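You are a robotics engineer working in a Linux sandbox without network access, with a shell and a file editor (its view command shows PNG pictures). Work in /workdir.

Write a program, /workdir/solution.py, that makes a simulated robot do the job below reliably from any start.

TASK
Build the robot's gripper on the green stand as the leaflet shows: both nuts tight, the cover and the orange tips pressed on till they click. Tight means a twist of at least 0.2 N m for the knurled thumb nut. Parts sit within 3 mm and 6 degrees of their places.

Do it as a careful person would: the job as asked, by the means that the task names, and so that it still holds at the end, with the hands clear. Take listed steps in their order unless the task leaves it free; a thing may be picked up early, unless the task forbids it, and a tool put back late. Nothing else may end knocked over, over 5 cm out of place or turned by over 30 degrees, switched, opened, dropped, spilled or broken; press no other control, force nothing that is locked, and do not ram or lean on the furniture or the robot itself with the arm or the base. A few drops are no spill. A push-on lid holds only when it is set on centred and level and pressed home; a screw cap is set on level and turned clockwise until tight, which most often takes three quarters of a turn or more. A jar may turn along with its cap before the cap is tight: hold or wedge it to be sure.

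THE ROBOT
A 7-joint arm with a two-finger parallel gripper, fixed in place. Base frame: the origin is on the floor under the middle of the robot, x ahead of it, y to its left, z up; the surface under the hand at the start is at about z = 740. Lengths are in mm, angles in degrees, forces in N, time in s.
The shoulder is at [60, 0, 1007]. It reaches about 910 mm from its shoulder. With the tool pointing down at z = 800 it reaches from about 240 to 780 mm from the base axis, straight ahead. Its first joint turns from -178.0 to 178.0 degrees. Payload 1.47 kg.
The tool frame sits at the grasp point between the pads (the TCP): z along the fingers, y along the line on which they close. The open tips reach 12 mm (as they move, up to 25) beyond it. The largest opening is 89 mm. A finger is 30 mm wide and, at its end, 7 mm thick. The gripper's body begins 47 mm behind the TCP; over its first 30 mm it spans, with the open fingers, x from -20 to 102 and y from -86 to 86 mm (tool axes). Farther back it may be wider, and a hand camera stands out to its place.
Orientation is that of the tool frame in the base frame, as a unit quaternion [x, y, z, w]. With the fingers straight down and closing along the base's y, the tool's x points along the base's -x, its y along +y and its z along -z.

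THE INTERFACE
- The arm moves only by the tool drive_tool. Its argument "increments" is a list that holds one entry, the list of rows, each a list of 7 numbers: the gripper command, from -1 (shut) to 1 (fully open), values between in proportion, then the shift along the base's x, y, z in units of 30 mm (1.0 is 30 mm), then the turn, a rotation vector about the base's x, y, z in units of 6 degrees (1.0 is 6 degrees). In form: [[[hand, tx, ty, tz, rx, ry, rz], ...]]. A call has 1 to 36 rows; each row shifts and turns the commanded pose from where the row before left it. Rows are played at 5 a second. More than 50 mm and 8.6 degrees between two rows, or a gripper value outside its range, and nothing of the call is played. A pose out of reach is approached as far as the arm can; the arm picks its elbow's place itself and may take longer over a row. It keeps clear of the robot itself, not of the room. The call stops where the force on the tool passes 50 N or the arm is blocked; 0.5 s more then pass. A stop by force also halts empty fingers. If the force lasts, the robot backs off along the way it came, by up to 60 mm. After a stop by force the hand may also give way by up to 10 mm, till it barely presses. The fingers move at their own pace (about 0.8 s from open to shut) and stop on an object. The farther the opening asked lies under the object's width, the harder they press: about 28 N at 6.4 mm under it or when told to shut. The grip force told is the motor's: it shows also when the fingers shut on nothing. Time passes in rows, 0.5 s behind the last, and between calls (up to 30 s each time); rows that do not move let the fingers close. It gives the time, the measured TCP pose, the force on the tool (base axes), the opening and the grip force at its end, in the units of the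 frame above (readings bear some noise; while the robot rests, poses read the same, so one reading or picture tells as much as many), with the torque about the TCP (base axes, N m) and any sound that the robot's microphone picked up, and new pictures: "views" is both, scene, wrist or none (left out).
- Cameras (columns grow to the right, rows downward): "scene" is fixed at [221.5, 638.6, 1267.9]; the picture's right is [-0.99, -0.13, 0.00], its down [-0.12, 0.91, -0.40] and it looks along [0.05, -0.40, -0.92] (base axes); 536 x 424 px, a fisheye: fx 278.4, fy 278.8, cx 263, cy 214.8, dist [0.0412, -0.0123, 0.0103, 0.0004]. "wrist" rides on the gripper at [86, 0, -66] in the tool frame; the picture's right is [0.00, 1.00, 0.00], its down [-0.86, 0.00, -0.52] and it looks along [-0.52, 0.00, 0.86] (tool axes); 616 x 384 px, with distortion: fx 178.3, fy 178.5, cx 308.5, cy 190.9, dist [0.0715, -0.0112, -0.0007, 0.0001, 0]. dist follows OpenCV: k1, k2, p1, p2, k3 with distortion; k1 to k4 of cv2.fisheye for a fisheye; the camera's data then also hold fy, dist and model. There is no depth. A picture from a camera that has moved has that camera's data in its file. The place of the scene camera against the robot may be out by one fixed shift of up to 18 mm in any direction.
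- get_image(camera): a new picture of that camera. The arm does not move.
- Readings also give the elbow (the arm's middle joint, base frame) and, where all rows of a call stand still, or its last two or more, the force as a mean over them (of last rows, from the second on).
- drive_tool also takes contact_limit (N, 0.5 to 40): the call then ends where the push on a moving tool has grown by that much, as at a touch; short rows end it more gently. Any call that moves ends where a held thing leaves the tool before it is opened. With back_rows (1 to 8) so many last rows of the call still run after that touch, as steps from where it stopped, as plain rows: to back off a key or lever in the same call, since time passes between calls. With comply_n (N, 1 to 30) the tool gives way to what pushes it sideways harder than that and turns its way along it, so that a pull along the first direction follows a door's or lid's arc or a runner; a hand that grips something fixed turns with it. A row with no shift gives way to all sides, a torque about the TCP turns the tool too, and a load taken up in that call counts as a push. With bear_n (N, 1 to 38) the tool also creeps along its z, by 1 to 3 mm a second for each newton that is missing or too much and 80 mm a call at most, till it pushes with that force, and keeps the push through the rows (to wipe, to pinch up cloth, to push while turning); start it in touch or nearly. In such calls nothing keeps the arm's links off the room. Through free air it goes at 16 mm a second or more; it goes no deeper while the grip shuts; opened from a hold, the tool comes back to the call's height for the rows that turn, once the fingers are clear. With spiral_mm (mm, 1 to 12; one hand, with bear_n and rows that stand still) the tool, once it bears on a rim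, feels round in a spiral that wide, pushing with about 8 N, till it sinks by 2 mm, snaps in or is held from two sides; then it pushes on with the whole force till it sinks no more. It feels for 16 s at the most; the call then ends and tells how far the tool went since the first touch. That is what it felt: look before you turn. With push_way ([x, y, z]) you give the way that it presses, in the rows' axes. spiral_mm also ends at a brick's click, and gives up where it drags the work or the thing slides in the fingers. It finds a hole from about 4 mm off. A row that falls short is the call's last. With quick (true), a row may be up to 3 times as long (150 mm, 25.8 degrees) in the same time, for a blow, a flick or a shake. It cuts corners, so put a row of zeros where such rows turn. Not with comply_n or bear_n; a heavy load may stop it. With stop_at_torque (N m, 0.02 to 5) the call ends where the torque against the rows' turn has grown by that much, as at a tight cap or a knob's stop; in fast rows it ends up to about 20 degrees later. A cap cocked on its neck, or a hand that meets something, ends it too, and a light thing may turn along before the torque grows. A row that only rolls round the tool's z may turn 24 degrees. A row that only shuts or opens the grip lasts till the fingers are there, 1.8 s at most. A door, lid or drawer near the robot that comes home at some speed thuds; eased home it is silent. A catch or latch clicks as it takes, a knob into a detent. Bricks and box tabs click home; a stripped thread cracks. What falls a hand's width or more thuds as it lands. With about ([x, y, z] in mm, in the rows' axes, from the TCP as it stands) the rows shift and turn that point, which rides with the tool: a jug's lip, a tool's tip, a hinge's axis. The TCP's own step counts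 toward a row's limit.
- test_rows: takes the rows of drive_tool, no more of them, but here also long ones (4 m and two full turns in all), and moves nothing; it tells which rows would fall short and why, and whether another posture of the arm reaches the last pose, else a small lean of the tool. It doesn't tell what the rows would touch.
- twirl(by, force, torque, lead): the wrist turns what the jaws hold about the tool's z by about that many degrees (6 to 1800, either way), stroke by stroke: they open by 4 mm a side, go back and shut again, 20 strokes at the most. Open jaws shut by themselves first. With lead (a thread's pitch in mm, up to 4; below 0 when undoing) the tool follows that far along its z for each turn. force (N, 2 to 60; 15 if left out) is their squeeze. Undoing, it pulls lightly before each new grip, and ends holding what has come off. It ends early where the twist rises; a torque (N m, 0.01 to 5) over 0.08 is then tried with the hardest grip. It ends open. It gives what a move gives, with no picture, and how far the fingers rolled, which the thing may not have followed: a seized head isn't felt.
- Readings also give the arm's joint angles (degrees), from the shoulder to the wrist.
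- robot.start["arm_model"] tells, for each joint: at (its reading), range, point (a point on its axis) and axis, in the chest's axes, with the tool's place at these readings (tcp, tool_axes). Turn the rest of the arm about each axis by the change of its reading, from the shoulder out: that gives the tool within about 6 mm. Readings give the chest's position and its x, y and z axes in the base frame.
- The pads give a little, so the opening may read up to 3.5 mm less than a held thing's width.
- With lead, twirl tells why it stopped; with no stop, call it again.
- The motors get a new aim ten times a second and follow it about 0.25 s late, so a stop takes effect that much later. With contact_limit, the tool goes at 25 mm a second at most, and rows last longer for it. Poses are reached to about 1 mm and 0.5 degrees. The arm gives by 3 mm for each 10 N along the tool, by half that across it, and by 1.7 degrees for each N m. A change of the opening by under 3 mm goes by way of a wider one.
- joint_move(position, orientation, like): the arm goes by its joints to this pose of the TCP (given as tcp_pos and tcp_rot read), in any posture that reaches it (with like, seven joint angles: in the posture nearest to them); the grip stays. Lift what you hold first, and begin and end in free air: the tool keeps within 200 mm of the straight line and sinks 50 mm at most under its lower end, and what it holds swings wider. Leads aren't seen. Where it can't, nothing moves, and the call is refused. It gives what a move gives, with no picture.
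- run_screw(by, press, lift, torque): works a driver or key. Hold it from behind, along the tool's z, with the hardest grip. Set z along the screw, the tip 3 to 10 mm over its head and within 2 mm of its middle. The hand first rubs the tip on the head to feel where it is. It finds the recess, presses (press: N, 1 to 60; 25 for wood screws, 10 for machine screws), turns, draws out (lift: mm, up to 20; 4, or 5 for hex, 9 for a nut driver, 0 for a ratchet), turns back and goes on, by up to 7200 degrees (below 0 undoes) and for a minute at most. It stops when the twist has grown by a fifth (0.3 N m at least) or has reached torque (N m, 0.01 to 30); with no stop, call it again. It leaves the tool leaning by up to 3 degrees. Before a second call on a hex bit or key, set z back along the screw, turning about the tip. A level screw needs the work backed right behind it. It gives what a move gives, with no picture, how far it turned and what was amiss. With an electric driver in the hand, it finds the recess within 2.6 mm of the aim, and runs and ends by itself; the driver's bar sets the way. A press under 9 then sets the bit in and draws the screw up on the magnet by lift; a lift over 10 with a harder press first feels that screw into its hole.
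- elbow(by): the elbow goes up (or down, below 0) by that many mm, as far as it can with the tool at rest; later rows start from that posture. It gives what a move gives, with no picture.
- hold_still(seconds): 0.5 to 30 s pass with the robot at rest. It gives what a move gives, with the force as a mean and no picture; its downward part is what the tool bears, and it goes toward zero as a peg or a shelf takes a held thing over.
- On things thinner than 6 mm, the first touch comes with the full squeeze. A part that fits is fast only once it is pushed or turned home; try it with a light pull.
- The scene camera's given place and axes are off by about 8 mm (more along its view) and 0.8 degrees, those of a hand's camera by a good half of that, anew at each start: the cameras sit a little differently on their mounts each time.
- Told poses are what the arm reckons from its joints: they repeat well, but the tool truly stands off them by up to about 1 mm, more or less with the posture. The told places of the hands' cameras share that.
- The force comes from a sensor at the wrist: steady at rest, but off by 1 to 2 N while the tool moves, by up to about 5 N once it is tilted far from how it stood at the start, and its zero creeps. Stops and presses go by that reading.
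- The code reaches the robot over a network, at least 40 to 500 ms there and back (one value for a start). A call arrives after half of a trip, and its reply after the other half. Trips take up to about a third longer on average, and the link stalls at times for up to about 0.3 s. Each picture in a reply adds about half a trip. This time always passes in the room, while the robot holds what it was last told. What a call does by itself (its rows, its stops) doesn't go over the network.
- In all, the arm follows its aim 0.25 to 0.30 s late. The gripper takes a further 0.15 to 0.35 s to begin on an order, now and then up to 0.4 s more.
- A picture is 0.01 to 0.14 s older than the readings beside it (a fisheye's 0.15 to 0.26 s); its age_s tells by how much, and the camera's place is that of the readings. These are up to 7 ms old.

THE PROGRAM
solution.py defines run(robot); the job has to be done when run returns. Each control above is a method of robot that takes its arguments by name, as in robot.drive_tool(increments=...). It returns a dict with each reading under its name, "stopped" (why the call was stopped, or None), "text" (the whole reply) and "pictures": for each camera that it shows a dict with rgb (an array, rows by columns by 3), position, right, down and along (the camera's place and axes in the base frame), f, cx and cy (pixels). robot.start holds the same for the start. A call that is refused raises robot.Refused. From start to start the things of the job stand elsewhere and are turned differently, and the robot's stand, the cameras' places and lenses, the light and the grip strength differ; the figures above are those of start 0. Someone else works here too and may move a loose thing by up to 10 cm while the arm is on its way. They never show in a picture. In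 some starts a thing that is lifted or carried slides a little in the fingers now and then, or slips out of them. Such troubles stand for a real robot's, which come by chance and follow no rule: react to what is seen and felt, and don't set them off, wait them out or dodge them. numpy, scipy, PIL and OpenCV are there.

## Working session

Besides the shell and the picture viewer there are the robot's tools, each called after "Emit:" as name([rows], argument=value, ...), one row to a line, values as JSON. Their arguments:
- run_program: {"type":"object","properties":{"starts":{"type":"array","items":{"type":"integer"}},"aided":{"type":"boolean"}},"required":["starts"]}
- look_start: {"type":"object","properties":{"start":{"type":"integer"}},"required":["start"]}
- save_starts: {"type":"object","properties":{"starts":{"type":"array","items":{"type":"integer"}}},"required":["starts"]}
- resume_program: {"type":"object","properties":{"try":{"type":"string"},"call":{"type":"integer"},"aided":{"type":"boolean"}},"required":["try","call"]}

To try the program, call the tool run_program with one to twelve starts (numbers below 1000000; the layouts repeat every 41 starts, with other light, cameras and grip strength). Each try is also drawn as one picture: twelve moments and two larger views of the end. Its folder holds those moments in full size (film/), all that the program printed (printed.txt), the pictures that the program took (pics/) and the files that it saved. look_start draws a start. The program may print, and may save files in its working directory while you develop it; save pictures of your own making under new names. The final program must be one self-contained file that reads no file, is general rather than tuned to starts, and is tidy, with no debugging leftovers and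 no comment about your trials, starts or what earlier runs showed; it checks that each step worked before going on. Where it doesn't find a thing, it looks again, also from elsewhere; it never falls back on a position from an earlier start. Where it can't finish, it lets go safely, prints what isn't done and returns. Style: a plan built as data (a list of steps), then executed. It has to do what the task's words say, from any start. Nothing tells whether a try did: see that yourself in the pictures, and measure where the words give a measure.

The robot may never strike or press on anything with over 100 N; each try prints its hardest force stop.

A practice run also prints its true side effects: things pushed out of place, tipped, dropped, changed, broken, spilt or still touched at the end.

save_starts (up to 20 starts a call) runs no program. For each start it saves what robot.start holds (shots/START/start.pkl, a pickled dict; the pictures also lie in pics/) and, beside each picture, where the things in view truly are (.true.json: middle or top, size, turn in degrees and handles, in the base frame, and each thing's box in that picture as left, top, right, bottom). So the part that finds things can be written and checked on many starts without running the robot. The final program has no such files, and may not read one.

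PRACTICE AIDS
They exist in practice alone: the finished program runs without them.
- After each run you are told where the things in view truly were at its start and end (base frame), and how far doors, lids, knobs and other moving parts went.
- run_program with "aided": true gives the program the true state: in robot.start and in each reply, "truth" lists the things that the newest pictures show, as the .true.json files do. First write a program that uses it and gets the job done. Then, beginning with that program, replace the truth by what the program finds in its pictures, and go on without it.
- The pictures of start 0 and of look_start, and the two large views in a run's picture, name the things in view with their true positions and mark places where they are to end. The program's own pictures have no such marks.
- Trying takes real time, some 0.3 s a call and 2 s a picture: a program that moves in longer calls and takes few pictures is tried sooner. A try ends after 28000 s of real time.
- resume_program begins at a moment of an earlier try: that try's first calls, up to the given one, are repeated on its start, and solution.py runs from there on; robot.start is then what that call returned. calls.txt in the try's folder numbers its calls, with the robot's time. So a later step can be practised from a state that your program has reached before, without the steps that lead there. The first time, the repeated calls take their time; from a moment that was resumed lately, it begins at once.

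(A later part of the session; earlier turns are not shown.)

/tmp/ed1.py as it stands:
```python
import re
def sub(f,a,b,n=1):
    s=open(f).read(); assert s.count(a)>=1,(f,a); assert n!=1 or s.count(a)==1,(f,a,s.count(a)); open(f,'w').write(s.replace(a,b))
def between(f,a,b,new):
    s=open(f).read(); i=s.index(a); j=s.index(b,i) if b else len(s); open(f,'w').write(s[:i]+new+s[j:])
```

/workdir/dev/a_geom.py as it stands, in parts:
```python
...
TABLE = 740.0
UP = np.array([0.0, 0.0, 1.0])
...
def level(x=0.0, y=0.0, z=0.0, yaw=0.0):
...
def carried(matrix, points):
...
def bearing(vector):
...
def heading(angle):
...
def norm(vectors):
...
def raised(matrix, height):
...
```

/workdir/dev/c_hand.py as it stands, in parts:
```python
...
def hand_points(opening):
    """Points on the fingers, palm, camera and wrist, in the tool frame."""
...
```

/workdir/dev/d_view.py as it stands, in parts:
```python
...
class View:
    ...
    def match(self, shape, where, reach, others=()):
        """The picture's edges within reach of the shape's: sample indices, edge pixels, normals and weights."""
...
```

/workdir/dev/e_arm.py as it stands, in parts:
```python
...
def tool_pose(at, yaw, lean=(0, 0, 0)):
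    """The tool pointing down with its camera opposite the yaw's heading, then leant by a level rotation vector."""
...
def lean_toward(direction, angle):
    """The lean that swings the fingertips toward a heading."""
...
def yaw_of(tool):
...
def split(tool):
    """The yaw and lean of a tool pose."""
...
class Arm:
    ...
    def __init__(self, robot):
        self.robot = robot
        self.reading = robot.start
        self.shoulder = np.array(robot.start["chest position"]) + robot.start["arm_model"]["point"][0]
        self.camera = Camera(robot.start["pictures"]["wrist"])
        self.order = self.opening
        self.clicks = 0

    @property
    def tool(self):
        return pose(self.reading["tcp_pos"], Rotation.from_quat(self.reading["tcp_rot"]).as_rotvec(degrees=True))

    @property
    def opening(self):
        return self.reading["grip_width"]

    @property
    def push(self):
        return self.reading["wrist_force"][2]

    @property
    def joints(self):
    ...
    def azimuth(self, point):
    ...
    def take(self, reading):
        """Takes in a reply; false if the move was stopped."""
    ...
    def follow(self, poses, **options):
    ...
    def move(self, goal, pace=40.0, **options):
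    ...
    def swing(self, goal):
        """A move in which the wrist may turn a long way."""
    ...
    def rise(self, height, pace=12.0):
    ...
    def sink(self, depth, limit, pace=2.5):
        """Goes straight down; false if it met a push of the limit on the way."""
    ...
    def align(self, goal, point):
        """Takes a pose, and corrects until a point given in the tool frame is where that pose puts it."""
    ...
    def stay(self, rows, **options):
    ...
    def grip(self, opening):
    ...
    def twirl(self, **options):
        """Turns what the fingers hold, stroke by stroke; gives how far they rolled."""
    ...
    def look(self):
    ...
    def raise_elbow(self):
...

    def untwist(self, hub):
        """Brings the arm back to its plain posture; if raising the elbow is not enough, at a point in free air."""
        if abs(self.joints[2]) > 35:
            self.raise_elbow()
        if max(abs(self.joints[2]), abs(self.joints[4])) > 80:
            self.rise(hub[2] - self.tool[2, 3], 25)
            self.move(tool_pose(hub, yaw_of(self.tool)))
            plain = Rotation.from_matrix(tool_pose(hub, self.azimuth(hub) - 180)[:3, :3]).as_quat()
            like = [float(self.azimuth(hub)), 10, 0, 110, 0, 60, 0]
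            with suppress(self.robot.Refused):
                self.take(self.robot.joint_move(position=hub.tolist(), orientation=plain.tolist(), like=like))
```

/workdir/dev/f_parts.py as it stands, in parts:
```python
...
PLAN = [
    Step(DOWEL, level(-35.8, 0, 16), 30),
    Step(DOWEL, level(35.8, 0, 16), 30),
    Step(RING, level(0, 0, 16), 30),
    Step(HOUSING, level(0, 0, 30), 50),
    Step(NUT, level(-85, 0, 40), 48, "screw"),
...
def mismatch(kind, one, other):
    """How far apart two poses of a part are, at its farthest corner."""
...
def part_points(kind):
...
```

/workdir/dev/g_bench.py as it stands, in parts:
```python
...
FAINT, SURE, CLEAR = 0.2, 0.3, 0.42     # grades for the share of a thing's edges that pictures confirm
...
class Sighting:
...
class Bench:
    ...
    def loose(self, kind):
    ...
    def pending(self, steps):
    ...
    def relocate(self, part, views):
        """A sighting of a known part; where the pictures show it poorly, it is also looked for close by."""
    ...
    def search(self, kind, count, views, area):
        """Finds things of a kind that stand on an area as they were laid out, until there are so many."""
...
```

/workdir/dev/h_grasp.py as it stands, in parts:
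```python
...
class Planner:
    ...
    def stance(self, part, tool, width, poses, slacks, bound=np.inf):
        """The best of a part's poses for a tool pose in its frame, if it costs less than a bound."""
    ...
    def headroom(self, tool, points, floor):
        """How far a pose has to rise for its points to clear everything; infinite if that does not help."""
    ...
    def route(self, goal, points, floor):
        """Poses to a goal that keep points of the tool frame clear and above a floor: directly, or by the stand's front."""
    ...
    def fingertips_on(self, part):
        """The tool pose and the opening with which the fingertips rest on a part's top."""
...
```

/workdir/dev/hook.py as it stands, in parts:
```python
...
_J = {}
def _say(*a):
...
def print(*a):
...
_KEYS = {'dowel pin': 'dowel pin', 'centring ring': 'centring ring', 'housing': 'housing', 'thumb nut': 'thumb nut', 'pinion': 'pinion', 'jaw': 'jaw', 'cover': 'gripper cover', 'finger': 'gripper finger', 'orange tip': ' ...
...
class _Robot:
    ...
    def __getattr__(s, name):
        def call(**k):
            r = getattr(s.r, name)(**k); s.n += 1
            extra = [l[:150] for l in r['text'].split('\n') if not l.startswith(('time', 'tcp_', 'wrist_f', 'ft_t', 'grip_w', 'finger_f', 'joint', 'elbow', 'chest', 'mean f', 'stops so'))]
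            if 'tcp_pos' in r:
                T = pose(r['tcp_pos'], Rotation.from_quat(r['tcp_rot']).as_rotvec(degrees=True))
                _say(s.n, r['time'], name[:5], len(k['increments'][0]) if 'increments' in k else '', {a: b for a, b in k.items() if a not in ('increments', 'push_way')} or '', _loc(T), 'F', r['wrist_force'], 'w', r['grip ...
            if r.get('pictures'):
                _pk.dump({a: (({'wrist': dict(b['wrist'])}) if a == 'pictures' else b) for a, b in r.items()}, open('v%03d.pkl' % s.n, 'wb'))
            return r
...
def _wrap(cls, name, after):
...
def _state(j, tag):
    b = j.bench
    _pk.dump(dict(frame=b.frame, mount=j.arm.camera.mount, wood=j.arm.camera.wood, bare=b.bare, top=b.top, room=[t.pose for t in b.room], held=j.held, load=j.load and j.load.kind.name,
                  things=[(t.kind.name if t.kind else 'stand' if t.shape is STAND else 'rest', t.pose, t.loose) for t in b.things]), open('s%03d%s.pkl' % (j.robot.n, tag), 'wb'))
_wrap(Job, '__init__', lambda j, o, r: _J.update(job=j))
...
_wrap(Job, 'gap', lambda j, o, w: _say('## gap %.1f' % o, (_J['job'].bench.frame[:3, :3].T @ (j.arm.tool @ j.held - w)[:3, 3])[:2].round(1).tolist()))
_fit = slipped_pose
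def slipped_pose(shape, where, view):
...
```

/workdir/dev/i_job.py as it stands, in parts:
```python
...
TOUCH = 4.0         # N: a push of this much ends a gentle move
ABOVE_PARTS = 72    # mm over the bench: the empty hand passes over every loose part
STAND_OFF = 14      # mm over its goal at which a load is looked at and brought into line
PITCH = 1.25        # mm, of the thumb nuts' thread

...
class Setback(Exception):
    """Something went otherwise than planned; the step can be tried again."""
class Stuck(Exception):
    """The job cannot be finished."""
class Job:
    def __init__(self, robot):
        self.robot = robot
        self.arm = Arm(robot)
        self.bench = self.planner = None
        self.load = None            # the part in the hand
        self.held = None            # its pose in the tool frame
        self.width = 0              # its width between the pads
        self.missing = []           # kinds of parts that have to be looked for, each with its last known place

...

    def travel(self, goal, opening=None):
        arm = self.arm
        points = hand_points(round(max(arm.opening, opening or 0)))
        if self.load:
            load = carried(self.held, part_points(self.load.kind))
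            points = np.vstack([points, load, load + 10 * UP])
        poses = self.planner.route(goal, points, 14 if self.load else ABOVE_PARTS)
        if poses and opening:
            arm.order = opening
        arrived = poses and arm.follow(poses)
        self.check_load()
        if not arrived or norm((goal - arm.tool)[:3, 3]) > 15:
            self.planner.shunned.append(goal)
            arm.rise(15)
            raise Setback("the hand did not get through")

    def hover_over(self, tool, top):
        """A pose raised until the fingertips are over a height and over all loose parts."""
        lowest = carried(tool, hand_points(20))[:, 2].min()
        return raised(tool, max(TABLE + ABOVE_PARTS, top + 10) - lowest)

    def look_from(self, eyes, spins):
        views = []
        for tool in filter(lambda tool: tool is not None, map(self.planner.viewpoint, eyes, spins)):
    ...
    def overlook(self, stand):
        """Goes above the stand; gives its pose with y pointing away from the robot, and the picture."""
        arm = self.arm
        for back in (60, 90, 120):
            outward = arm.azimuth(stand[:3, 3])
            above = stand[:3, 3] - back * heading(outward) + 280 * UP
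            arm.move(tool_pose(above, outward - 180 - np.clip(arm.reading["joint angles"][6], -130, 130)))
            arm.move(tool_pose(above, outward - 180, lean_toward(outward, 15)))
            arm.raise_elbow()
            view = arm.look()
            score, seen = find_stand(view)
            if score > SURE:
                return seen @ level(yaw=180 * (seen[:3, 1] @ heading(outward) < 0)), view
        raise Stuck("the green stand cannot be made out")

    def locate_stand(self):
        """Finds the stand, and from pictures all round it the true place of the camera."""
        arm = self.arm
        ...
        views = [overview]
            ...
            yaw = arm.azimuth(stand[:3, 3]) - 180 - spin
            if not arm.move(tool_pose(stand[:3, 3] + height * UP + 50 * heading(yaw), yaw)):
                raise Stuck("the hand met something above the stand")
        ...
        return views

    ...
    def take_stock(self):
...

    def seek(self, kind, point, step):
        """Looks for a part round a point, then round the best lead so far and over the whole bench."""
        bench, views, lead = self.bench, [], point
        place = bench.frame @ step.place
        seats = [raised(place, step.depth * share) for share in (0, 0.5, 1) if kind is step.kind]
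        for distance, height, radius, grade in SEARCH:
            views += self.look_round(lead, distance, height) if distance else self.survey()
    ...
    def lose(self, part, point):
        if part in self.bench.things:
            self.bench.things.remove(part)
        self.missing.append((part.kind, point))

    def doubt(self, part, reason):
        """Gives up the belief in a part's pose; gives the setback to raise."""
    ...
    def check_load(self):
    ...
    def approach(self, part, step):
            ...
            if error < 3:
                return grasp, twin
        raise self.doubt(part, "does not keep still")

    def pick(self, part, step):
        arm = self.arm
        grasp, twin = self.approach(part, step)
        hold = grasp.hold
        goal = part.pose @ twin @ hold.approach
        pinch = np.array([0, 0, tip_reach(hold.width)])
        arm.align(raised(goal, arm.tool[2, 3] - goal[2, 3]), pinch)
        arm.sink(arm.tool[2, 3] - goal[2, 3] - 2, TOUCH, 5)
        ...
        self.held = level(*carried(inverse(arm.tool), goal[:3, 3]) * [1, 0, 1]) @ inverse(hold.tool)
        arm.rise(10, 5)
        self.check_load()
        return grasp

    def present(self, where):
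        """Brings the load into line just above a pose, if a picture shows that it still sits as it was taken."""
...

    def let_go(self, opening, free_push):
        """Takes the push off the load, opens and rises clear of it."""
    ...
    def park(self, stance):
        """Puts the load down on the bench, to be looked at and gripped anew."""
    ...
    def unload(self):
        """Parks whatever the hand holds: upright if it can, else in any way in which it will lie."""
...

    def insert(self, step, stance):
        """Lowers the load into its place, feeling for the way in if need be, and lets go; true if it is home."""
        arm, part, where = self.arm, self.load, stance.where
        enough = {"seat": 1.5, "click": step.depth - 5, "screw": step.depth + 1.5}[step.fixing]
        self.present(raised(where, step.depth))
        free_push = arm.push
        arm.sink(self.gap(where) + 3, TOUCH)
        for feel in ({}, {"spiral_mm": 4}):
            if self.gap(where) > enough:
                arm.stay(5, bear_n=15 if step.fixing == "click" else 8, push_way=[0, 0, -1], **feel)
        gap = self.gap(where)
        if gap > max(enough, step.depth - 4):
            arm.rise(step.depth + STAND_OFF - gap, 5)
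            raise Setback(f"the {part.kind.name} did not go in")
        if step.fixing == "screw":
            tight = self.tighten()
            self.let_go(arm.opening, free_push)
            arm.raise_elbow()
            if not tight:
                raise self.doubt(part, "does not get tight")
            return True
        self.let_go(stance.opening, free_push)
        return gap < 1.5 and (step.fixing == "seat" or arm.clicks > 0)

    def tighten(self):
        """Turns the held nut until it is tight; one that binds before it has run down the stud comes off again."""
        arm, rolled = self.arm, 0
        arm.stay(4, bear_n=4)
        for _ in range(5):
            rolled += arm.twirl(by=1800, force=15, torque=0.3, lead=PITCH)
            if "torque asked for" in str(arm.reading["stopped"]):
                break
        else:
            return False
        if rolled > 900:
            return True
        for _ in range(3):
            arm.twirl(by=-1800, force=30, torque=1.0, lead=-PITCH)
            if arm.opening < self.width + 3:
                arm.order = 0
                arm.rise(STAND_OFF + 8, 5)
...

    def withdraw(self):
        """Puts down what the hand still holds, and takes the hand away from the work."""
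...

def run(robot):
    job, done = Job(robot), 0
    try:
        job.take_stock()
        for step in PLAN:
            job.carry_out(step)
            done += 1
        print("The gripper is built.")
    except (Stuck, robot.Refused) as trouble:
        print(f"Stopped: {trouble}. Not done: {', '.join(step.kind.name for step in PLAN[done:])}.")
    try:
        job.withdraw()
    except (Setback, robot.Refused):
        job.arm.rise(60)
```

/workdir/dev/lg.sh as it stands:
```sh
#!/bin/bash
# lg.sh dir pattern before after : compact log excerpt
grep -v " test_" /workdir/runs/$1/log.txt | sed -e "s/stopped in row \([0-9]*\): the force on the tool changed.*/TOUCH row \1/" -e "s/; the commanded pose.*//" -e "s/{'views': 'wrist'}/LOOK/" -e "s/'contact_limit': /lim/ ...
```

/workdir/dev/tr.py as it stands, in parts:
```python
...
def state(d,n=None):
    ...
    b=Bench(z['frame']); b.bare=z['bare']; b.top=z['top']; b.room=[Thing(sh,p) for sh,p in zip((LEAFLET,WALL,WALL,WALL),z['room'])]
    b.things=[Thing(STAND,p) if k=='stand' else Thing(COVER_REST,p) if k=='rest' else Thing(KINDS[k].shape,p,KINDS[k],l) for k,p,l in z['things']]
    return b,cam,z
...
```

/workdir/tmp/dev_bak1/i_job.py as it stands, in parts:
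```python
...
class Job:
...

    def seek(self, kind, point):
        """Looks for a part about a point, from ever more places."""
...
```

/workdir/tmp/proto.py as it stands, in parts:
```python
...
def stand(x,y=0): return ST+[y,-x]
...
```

```bash
cd /workdir/dev; cat > t_ins.py <<'E'
import re,glob,sys
for kind in sys.argv[2:]:
  for f in sorted(glob.glob('../runs/%s_*/log.txt'%sys.argv[1])):
    on=False;o=[]
    for l in open(f):
        if l.startswith('## hand '+kind): on=True;o=[]
        elif on:
            m=re.match(r'## gap (\S+) \[(.*)\]',l)
            if m and (not o or o[-1]!=m[1]): o.append(m[1])
            if 'bear_n' in l: o.append('SP' if 'spiral' in l else 'B')
            if 'contact_limit' in l: o.append('S%s'%re.search(r"limit': ([\d]+)",l)[1])
            if 'heard' in l: o.append('*')
            if l.startswith('## touch'): o.append('PRESS')
            if l.startswith('## drift'): o.append(l[3:-1])
            if l.startswith(('## placed','## Setback','## lose')): print(f.split('/')[2][9:],kind,' '.join(o),l[l.find('TRUTH')+6:-1] if 'TRUTH' in l else l[:60].strip()); on=False
E
python t_ins.py 018 cover orange finger | cut -c1-150
```

```text
100 cover 44.0 S4 * 0.2 d[0.9, -0.8, 0.0] yaw-0.0 tilt0
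101 cover 43.0 S4 * 0.2 d[0.3, 0.6, 0.0] yaw0.1 tilt0
102 cover 43.7 S4 * 0.1 d[0.1, 0.6, 0.0] yaw0.1 tilt0
104 cover 42.9 S4 * 0.1 d[0.3, 0.2, 0.0] yaw0.0 tilt0
105 cover 43.3 S4 * 0.1 d[-0.3, 0.4, 0.0] yaw0.0 tilt0
106 cover 43.8 S4 * 0.0 d[0.0, 1.0, 0.0] yaw0.0 tilt0
107 cover 43.3 S4 * 0.4 d[-0.4, 0.9, 0.0] yaw0.0 tilt0
108 cover 43.3 S4 4.3 PRESS S20 * d[1.9, -0.0, 0.0] yaw-0.1 tilt0
109 cover 42.7 S4 1.4 PRESS S20 * d[0.3, -0.1, 0.0] yaw0.1 tilt0
110 cover 43.6 S4 4.7 PRESS S20 * d[-0.4, 0.1, 0.0] yaw0.1 tilt0
100 orange 27.5 S4 5.6 PRESS S20 * d[-1.1, 0.3, -0.4] yaw-0.0 tilt0
100 orange 28.4 S4 11.4 B * 0.6 d[0.9, 0.2, 0.6] yaw-0.0 tilt1
101 orange 27.9 S4 12.2 B 4.9 PRESS S20 * d[-0.7, 0.6, -0.4] yaw0.1 tilt0
101 orange 28.1 S4 12.2 B 1.3 * d[2.3, 1.6, 1.6] yaw0.1 tilt2
102 orange  ## Setback: the orange tip has slid in the fingers.
102 orange 13.7 S3 ## lose orange tip [-32.0, -128.0, 11.0]
102 orange 27.9 S4 8.1 PRESS S20 * d[0.1, 0.6, -0.4] yaw1.1 tilt0
102 orange 27.7 S4 8.6 PRESS S20 * d[-0.9, 0.7, -0.4] yaw0.1 tilt0
104 orange 28.2 S4 12.7 B 5.4 PRESS S20 * d[-0.8, 0.2, -0.4] yaw0.0 tilt0
104 orange 28.0 S4 8.4 PRESS S20 * d[0.0, 0.2, -0.4] yaw0.0 tilt0
105 orange 27.7 S4 8.4 PRESS S20 * d[-0.0, 0.4, -0.4] yaw-1.0 tilt0
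105 orange 27.8 S4 13.1 B 5.4 PRESS S20 * d[-2.8, -0.2, -0.4] yaw1.0 tilt0
106 orange 27.8 S4 13.9 B 13.4 SP 13.5 ## Setback: the orange tip did not go in.
106 orange 14.0 S3 ## lose orange tip [-272.0, 120.0, 11.0]
106 orange 27.6 S4 14.1 B 13.6 SP * 0.2 ## lose orange tip [-30.0, 0.0, 140.0]
106 orange 28.2 S4 12.8 B 11.6 SP * -0.2 d[0.0, 1.1, 0.6] yaw0.0 tilt0
107 orange 28.0 S4 12.2 B 5.0 PRESS S20 * d[-1.5, 0.9, -0.4] yaw0.0 tilt0
107 orange 27.7 S4 12.6 B 5.4 PRESS S20 * d[0.0, 0.2, -0.4] yaw0.0 tilt0
108 orange 28.3 S4 8.3 PRESS S20 * d[0.8, 0.0, -0.4] yaw-0.1 tilt0
108 orange 28.0 S4 11.3 B 1.0 * d[0.2, -0.0, 1.6] yaw-0.1 tilt1
109 orange 28.6 S4 8.5 PRESS S20 * d[-1.5, 0.5, -0.4] yaw0.1 tilt0
109 orange 28.0 S4 14.3 B 13.8 SP * 1.5 PRESS S20 d[4.2, -0.1, 0.6] yaw0.1 tilt0
110 orange 28.0 S4 5.6 PRESS S20 * d[-0.8, 0.8, -0.4] yaw0.1 tilt0
110 orange 27.9 S4 12.0 B * 0.5 d[-0.0, -0.5, 0.6] yaw0.1 tilt0
100 finger 32.4 S4 15.3 B 15.6 SP 0.1 d[-1.1, 0.3, -0.5] yaw-0.0 tilt0
100 finger 31.2 S4 -0.5 d[0.9, 0.2, -0.5] yaw-0.0 tilt0
101 finger 31.5 S4 0.0 d[-0.7, -0.5, -0.5] yaw0.1 tilt0
101 finger 31.9 S4 15.6 B 10.6 SP * 0.2 d[2.3, 1.6, -0.5] yaw0.1 tilt0
102 finger 31.4 S4 0.2 d[1.1, 0.6, -0.5] yaw0.1 tilt0
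102 finger 31.6 S4 -0.1 d[0.1, -0.3, -0.5] yaw0.1 tilt0
104 finger 31.6 S4 -0.2 d[-0.5, 0.2, -0.5] yaw0.0 tilt0
104 finger 31.8 S4 0.1 d[0.4, -0.5, -0.5] yaw0.0 tilt0
105 finger 32.0 S4 -0.1 d[-0.4, -0.3, -0.5] yaw0.0 tilt0
105 finger 31.4 S4 15.6 B 2.3 SP 0.4 d[-2.4, 0.5, -0.5] yaw-1.0 tilt0
106 finger 32.0 S4 17.2 B 5.6 SP -0.1 d[4.0, 1.0, -0.5] yaw-1.0 tilt0
106 finger 32.0 S4 -0.1 d[0.0, 0.1, -0.5] yaw0.0 tilt0
107 finger 31.6 S4 15.5 B 0.5 d[-1.2, 0.9, -0.5] yaw0.0 tilt0
107 finger 31.8 S4 -0.2 d[-0.3, 0.2, -0.5] yaw0.0 tilt0
108 finger 31.8 S4 0.1 d[1.1, 0.0, -0.5] yaw-0.1 tilt0
108 finger 14.3 S3 ## lose finger [268.0, -100.0, 33.0]
108 finger 32.2 S4 16.1 B 0.6 d[-0.2, -0.0, -0.5] yaw-0.1 tilt0
109 finger 31.9 S4 18.2 B 18.1 SP 0.4 d[-1.2, 0.5, -0.5] yaw0.1 tilt0
109 finger 32.2 S4 17.9 B 17.8 SP 0.2 d[4.6, 0.6, -0.5] yaw0.1 tilt0
110 finger 31.9 S4 -0.2 d[-0.5, 0.8, -0.5] yaw0.1 tilt0
110 finger 32.2 S4 0.1 d[-0.4, -0.5, -0.5] yaw0.1 tilt0
```

```bash
cd /workdir/dev; cat > /tmp/ed3.py <<'E'
exec(open('/tmp/ed1.py').read())
f='e_arm.py'
between(f,'    def untwist(',None,'''    def untwist(self, stand):
        """Brings the arm back to its plain posture; if raising the elbow is not enough, high in front of the stand."""
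        if abs(self.joints[2]) > 35:
            self.raise_elbow()
        if max(abs(self.joints[2]), abs(self.joints[4])) > 80:
            outward = float(self.azimuth(stand[:3, 3]))
            hub = stand[:3, 3] - 130 * heading(outward) + 300 * UP
            self.rise(hub[2] - self.tool[2, 3], 25)
            self.move(tool_pose(hub, yaw_of(self.tool)))
            plain = Rotation.from_matrix(tool_pose(hub, outward - 180)[:3, :3]).as_quat()
            with suppress(self.robot.Refused):
                self.take(self.robot.joint_move(position=hub.tolist(), orientation=plain.tolist(),
                                                like=[outward, 10, 0, 110, 0, 60, 0]))
''')
f='i_job.py'
sub(f,'''PITCH = 1.25 ''','''NEAR = 4.5          # mm: a part that a picture shows this close to its place is in it
PITCH = 1.25 ''')
sub(f,'''        self.missing = [] ''','''        self.rolled = 0             # degrees by which the present nut has been turned down its stud
        self.jaws_touched = False   # since their places were last checked
        self.missing = [] ''')
between(f,'    def travel(','    def hover_over(','''    def travel(self, goal, opening=None):
        arm = self.arm
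        points, floor = hand_points(round(max(arm.opening, opening or 0))), ABOVE_PARTS
        if self.load:
            load = carried(self.held, part_points(self.load.kind))
            points, floor = np.vstack([points, load, load + 10 * UP]), 14
        else:
            arm.untwist(self.bench.frame)
            lift = self.planner.headroom(arm.tool, points, floor)
            if 3 < lift < np.inf:
                arm.rise(lift)
        poses = self.planner.route(goal, points, floor)
        if poses and opening:
            arm.order = opening
        arrived = poses and arm.follow(poses)
        self.check_load()
        if not arrived or norm((goal - arm.tool)[:3, 3]) > 15:
            self.planner.shunned.append(goal)
            arm.rise(15)
            arm.untwist(self.bench.frame)
            raise Setback("the hand did not get through")

''')
sub(f,'''arm.move(tool_pose(above, outward - 180 - np.clip(arm.reading["joint angles"][6], -130, 130)))
            arm.move(tool_pose(above, outward - 180, lean_toward(outward, 15)))
            arm.raise_elbow()
''','''arm.swing(tool_pose(above, outward - 180 - np.clip(arm.joints[6], -130, 130)))
            arm.swing(tool_pose(above, outward - 180, lean_toward(outward, 15)))
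            arm.raise_elbow()
            arm.untwist(stand)
''')
sub(f,'if not arm.move(tool_pose(stand[:3, 3] + height','if not arm.swing(tool_pose(stand[:3, 3] + height')
sub(f,'''    def seek(self, kind, point, step):''','''    def seek(self, kind, point):''')
sub(f,'''        place = bench.frame @ step.place
        seats = [raised(place, step.depth * share) for share in (0, 0.5, 1) if kind is step.kind]
''','''        seats = [raised(bench.frame @ step.place, step.depth * share)
                 for step in bench.pending(PLAN)[:1] if step.kind is kind for share in (0, 0.5, 1)]
''')
sub(f,'''    def pick(self, part, step):
''','''    def take_hold(self, part, step):
        """Grips a part where it is; gives the grasp."""
''')
sub(f,'''        arm.rise(10, 5)
        self.check_load()
        return grasp
''','''        return grasp

    def lift(self, grasp):
        part, self.rolled = self.load, 0
        free = self.arm.move(raised(self.arm.tool, 10), 5, contact_limit=12)
        self.check_load()
        if not free:
            self.let_go(grasp.pick.opening)
            raise self.doubt(part, "is held fast")
''')
sub(f,'''    def let_go(self, opening, free_push):''','''    def let_go(self, opening, free_push=0.0):''')
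between(f,'    def insert(','    def withdraw(','''    def insert(self, step, stance):
        """Lowers the load into its place, feeling for the way in if need be, and lets go; true if it is home."""
        arm, part, where = self.arm, self.load, stance.where
        enough = {"seat": 1.5, "click": 3, "screw": step.depth + 1.5}[step.fixing]
        self.present(raised(where, step.depth))
        free_push, self.jaws_touched = arm.push, True
        arm.sink(self.gap(where) + 3, TOUCH)
        for feel in ({}, {"spiral_mm": 4}):
            if self.gap(where) > enough:
                arm.stay(12, bear_n=15 if step.fixing == "click" else 8, push_way=[0, 0, -1], **feel)
        gap = self.gap(where)
        if gap > max(enough, step.depth - 4):
            arm.rise(step.depth + STAND_OFF - gap, 5)
            raise Setback(f"the {part.kind.name} did not go in")
        if step.fixing == "screw":
            return self.tighten()
        self.let_go(stance.opening, free_push)
        return gap < 1.5 and step.fixing == "seat"

    def turn_nut(self, calls, until, **options):
        """Twirls the nut between the fingers until a test holds, unwinding the wrist in between; true if it does."""
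        arm, start = self.arm, self.arm.tool
        for _ in range(calls):
            self.rolled += arm.twirl(**options) * np.sign(options["by"])
            if until():
                return True
            arm.grip(self.width + 13)
            arm.swing(raised(start, (arm.tool - start)[2, 3]))
            arm.raise_elbow()
        return False

    def tighten(self):
        """Turns the held nut until it is tight; one that binds before it has run down the stud comes off again."""
        arm, part = self.arm, self.load
        arm.stay(4, bear_n=4)
        tight = self.turn_nut(6, lambda: "torque asked for" in arm.stop, by=1800, force=15, torque=0.3, lead=PITCH)
        if tight and self.rolled < 900:
            tight = False
            if self.turn_nut(4, lambda: arm.opening < self.width + 3 and "no room" not in arm.stop,
                             by=-1800, force=30, torque=1.0, lead=-PITCH):
                arm.order = 0
                arm.rise(STAND_OFF + 8, 5)
                raise Setback("the thumb nut went on askew")
        self.let_go(self.width + 13)
        if not tight:
            self.lose(part, part.middle)
            raise Setback("the thumb nut does not get tight")
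        return True

    def press(self, part, step):
        """Pushes a part home with the fingertips, and feels whether its top is then at the right height."""
        arm = self.arm
        touching, opening = self.planner.fingertips_on(part)
        above = raised(touching, step.depth + 8)
        self.travel(above, opening)
        arm.align(above, np.zeros(3))
        self.jaws_touched = True
        for force in (20, 30) if step.fixing == "click" else (10,):
            arm.sink((arm.tool - touching)[2, 3] + 4 + force / 3, force, 2)
            excess = (arm.tool - touching)[2, 3]
            if arm.clicks and excess < 2.7:
                break
        arm.rise(25, 8)
        if not -1.7 < excess < 2.7:
            raise self.doubt(part, "does not sit at the right height")
        self.travel(raised(touching, 45), 50)

    def is_in_place(self, kind, where, step, height):
        """Whether a pose lies in a step's place, or above it by up to a height; a jaw may have slid along."""
        frame = self.bench.frame
        shift = frame[:3, :3].T @ (carried(where, kind.shape.middle) - carried(frame @ step.place, kind.shape.middle))
        slide = np.clip(shift[0], -6, 6) if step.jaw else 0
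        return -3 < shift[2] < height and mismatch(kind, where, frame @ level(slide, 0, shift[2]) @ step.place) < NEAR

    def secure(self, part, step, home):
        """Makes sure by sight, and where in doubt by touch, that a part that has been let go is in its place."""
        part.pose = self.bench.frame @ step.place
        seen = self.bench.relocate(part, [self.arm.look()]) if home else Sighting()
        if seen.score < FAINT:
            self.press(part, step)
            seen = self.bench.relocate(part, [self.arm.look()])
        if seen.score > SURE and not self.is_in_place(part.kind, seen.pose, step, 3):
            self.lose(part, part.middle)
            raise Setback(f"the {part.kind.name} sits off its place")
        part.step = step

    def worst_drift(self):
        """Of the topmost parts on the jaws, the one that a picture shows farthest along from its place, and how far."""
        frame, riders = self.bench.frame, self.bench.riders()
        beside = carried(frame, np.array([0, -45, max(part.top for part in riders) - TABLE + 45]))
        self.travel(tool_pose(beside, bearing(frame[:, 0]) - 90), 8)
        view = self.arm.look()
        drifts = [self.bench.drift(part, view) for part in riders]
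        for part, drift in zip(riders, drifts):
            if drift is None:
                self.lose(part, part.middle)
                raise Setback(f"the fitted {part.kind.name} does not show")
        return max(zip(riders, drifts), key=lambda pair: abs(pair[1]))

    def centre_jaws(self):
        """Slides the jaws, which nothing holds in their channel, back to their places."""
        frame = self.bench.frame
        for _ in range(5 if self.jaws_touched and self.bench.riders() else 0):
            part, drift = self.worst_drift()
            if abs(drift) < 1.3:
                break
            part.pose = frame @ level(drift) @ part.step.place
            grasp = self.take_hold(part, part.step)
            self.arm.align(level(*-drift * frame[:3, 0]) @ self.arm.tool, np.zeros(3))
            self.let_go(grasp.pick.opening)
            part.pose = frame @ part.step.place
        self.jaws_touched = False

    def attempt(self, step):
        """One go at fitting a part, or at putting it where it can be gripped for that."""
        bench = self.bench
        if not bench.loose(step.kind):
            self.seek(step.kind, bench.frame[:3, 3])
        if not bench.loose(step.kind):
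            raise Stuck(f"the {step.kind.name} is not to be found")
        part = min(bench.loose(step.kind), key=lambda part: norm(part.middle - (bench.frame @ step.place)[:3, 3]))
        if step.fixing != "screw" and self.is_in_place(part.kind, part.pose, step, step.depth - 4):
            return self.secure(part, step, home=False)
        on_stud = step.fixing == "screw" and self.is_in_place(part.kind, part.pose, step, step.depth + 2)
        grasp = self.take_hold(part, step)
        if on_stud:
            return self.secure(part, step, self.tighten())
        self.lift(grasp)
        if grasp.direct:
            self.secure(part, step, self.insert(step, grasp.put))
        else:
            self.park(grasp.put)

    def carry_out(self, steps):
        """Works until all of some steps are done, clearing up after each go."""
        self.arm.clicks = self.rolled = 0
        self.planner.shunned.clear()
        for _ in range(16):
            try:
                self.unload()
                while self.missing:
                    self.seek(*self.missing.pop())
                self.centre_jaws()
                if not self.bench.pending(steps):
                    return
                self.attempt(self.bench.pending(steps)[0])
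            except (Setback, self.robot.Refused) as setback:
                print(f"Setback: {setback}.")
        if self.bench.pending(steps):
            raise Stuck(f"the {steps[-1].kind.name} could not be fitted")

''')
between(f,'def run(robot):',None,'''def run(robot):
    job = Job(robot)
    try:
        job.take_stock()
        for count in range(1, len(PLAN) + 1):
            job.carry_out(PLAN[:count])
        print("The gripper is built.")
    except (Stuck, robot.Refused) as trouble:
        left = job.bench.pending(PLAN) if job.bench else PLAN
        print(f"Stopped: {trouble}. Not done: {', '.join(step.kind.name for step in left)}.")
    try:
        job.withdraw()
    except (Setback, robot.Refused):
        job.arm.rise(60)
''')
f='e_arm.py'
sub(f,'''    @property
    def joints(self):''','''    @property
    def stop(self):
        return self.reading["stopped"] or ""

    @property
    def joints(self):''')
E
python /tmp/ed3.py; sed -n '/def approach/,/def present/p' i_job.py
```

```text
    def approach(self, part, step):
        """Chooses a grasp and hovers over the part, until a close picture agrees with the plan."""
        for _ in range(3):
            grasp = self.planner.grasp(part, step, self.bench.frame @ step.place)
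            if grasp is None:
                raise self.doubt(part, "lies where the hand cannot get at it")
            twin = inverse(part.pose) @ grasp.pick.where
            self.travel(self.hover_over(grasp.pick.where @ grasp.hold.approach, part.top), grasp.pick.opening)
            error = self.confirm(part)
            if error is None:
                raise self.doubt(part, "is not where it was")
            if error < 3:
                return grasp, twin
        raise self.doubt(part, "does not keep still")

    def take_hold(self, part, step):
        """Grips a part where it is; gives the grasp."""
        arm = self.arm
        grasp, twin = self.approach(part, step)
        hold = grasp.hold
        goal = part.pose @ twin @ hold.approach
        pinch = np.array([0, 0, tip_reach(hold.width)])
        arm.align(raised(goal, arm.tool[2, 3] - goal[2, 3]), pinch)
        arm.sink(arm.tool[2, 3] - goal[2, 3] - 2, TOUCH, 5)
        if arm.tool[2, 3] - goal[2, 3] > 4:
            self.planner.shunned.append(goal)
            self.lose(part, part.middle)
            raise Setback(f"the fingers met something on the way to the {part.kind.name}")
        if (self.confirm(part) or 0) > 3:
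            raise Setback(f"the {part.kind.name} has shifted")
        goal = part.pose @ twin @ hold.approach
        arm.align(goal, pinch)
        arm.grip(0)
        arm.stay(2)
        if abs(arm.opening - hold.width) > 3.5:
            arm.grip(grasp.pick.opening)
            raise self.doubt(part, "is not between the fingers as it should be")
        self.bench.things.remove(part)
        self.load, self.width = part, hold.width
        self.held = level(*carried(inverse(arm.tool), goal[:3, 3]) * [1, 0, 1]) @ inverse(hold.tool)
        return grasp

    def lift(self, grasp):
        part, self.rolled = self.load, 0
        free = self.arm.move(raised(self.arm.tool, 10), 5, contact_limit=12)
        self.check_load()
        if not free:
            self.let_go(grasp.pick.opening)
            raise self.doubt(part, "is held fast")

    def present(self, where):
```

```bash
cd /workdir/dev; cat > /tmp/ed4.py <<'E'
exec(open('/tmp/ed1.py').read())
f='i_job.py'
sub(f,'        self.jaws_touched = False   # since their places were last checked\n','        self.checks_due = 0         # how many more times the jaws may be looked at and slid\n')
sub(f,'free_push, self.jaws_touched = arm.push, True','free_push, self.checks_due = arm.push, 5')
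sub(f,'        self.jaws_touched = True\n','        self.checks_due = 5\n')
between(f,'        for _ in range(5 if self.jaws_touched','    def attempt(','''        while self.checks_due and self.bench.riders():
            self.checks_due -= 1
            part, drift = self.worst_drift()
            if abs(drift) < 1.3:
                self.checks_due = 0
                return
            part.pose = frame @ level(drift) @ part.step.place
            grasp = self.take_hold(part, part.step)
            self.arm.align(level(*-drift * frame[:3, 0]) @ self.arm.tool, np.zeros(3))
            self.let_go(grasp.pick.opening)
            part.pose = frame @ part.step.place

''')
sub(f,'''        if part in self.bench.things:
            self.bench.things.remove(part)
        self.missing.append((part.kind, point))
''','''        """Takes a loose part off the model of the bench, to be looked for round a point."""
        if not part.step:
            self.bench.things = [thing for thing in self.bench.things if thing is not part]
            self.missing.append((part.kind, point))
''')
sub(f,'''            if drift is None:
''','''            if drift is None:
                part.step = None
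''')
f='hook.py'
sub(f,'t.pose, t.loose)','t.pose, t.step and PLAN.index(t.step))')
sub(f,'_fit = slipped_pose','''def _true_x(part):
    j = _J['job']; tr = j.arm.reading.get('truth') or []
    ts = [t for t in tr if _KEYS[part.kind.name] in t['name']]; hs = [t for t in tr if 'housing' in t['name']]
    if not ts or not hs: return ''
    t = min(ts, key=lambda t: norm(np.array(t['centre']) - part.middle))
    return 'TRUE %.1f' % ((np.array(t['centre']) - hs[0]['centre']) @ j.bench.frame[:3, 0] - carried(part.step.place, part.shape.middle)[0])
_wrap(Bench, 'rate', lambda b, o, *a: _J.update(score=o.score))
_wrap(Bench, 'drift', lambda b, o, part, view: (_state(_J['job'], ''), _say('## drift', part.kind.name, part.step.jaw, o if o is None else round(o, 1), _true_x(part), 'score %.2f' % _J['score'])))
_fit = slipped_pose''')
sub(f,"'j7', r['joint angles'][6],","'j%d,%d,%d' % tuple(r['joint angles'][2::2]),")
f='tr.py'
sub(f,'KINDS[k],l)','KINDS[k],PLAN[l] if type(l) is int else None)')
E
python /tmp/ed4.py; sed -i 's/lastw==$(NF-2)/lastw==$(NF-1)/; s/lastw=$(NF-2)/lastw=$(NF-1)/' lg.sh; cat build.py; python build.py dev; cd ..; python -c "import solution" ; rm -f log.txt
```

```text
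import glob,re,sys
parts=[re.sub(r'^from [a-z]_\w+ import \*\n','\n\n',open(f).read()) for f in sorted(glob.glob('/workdir/dev/[a-i]_*.py'))]
s=''.join(parts)
if 'dev' in sys.argv: s+='\n\n'+open('/workdir/dev/hook.py').read()
open('/workdir/solution.py','w').write(s)
```

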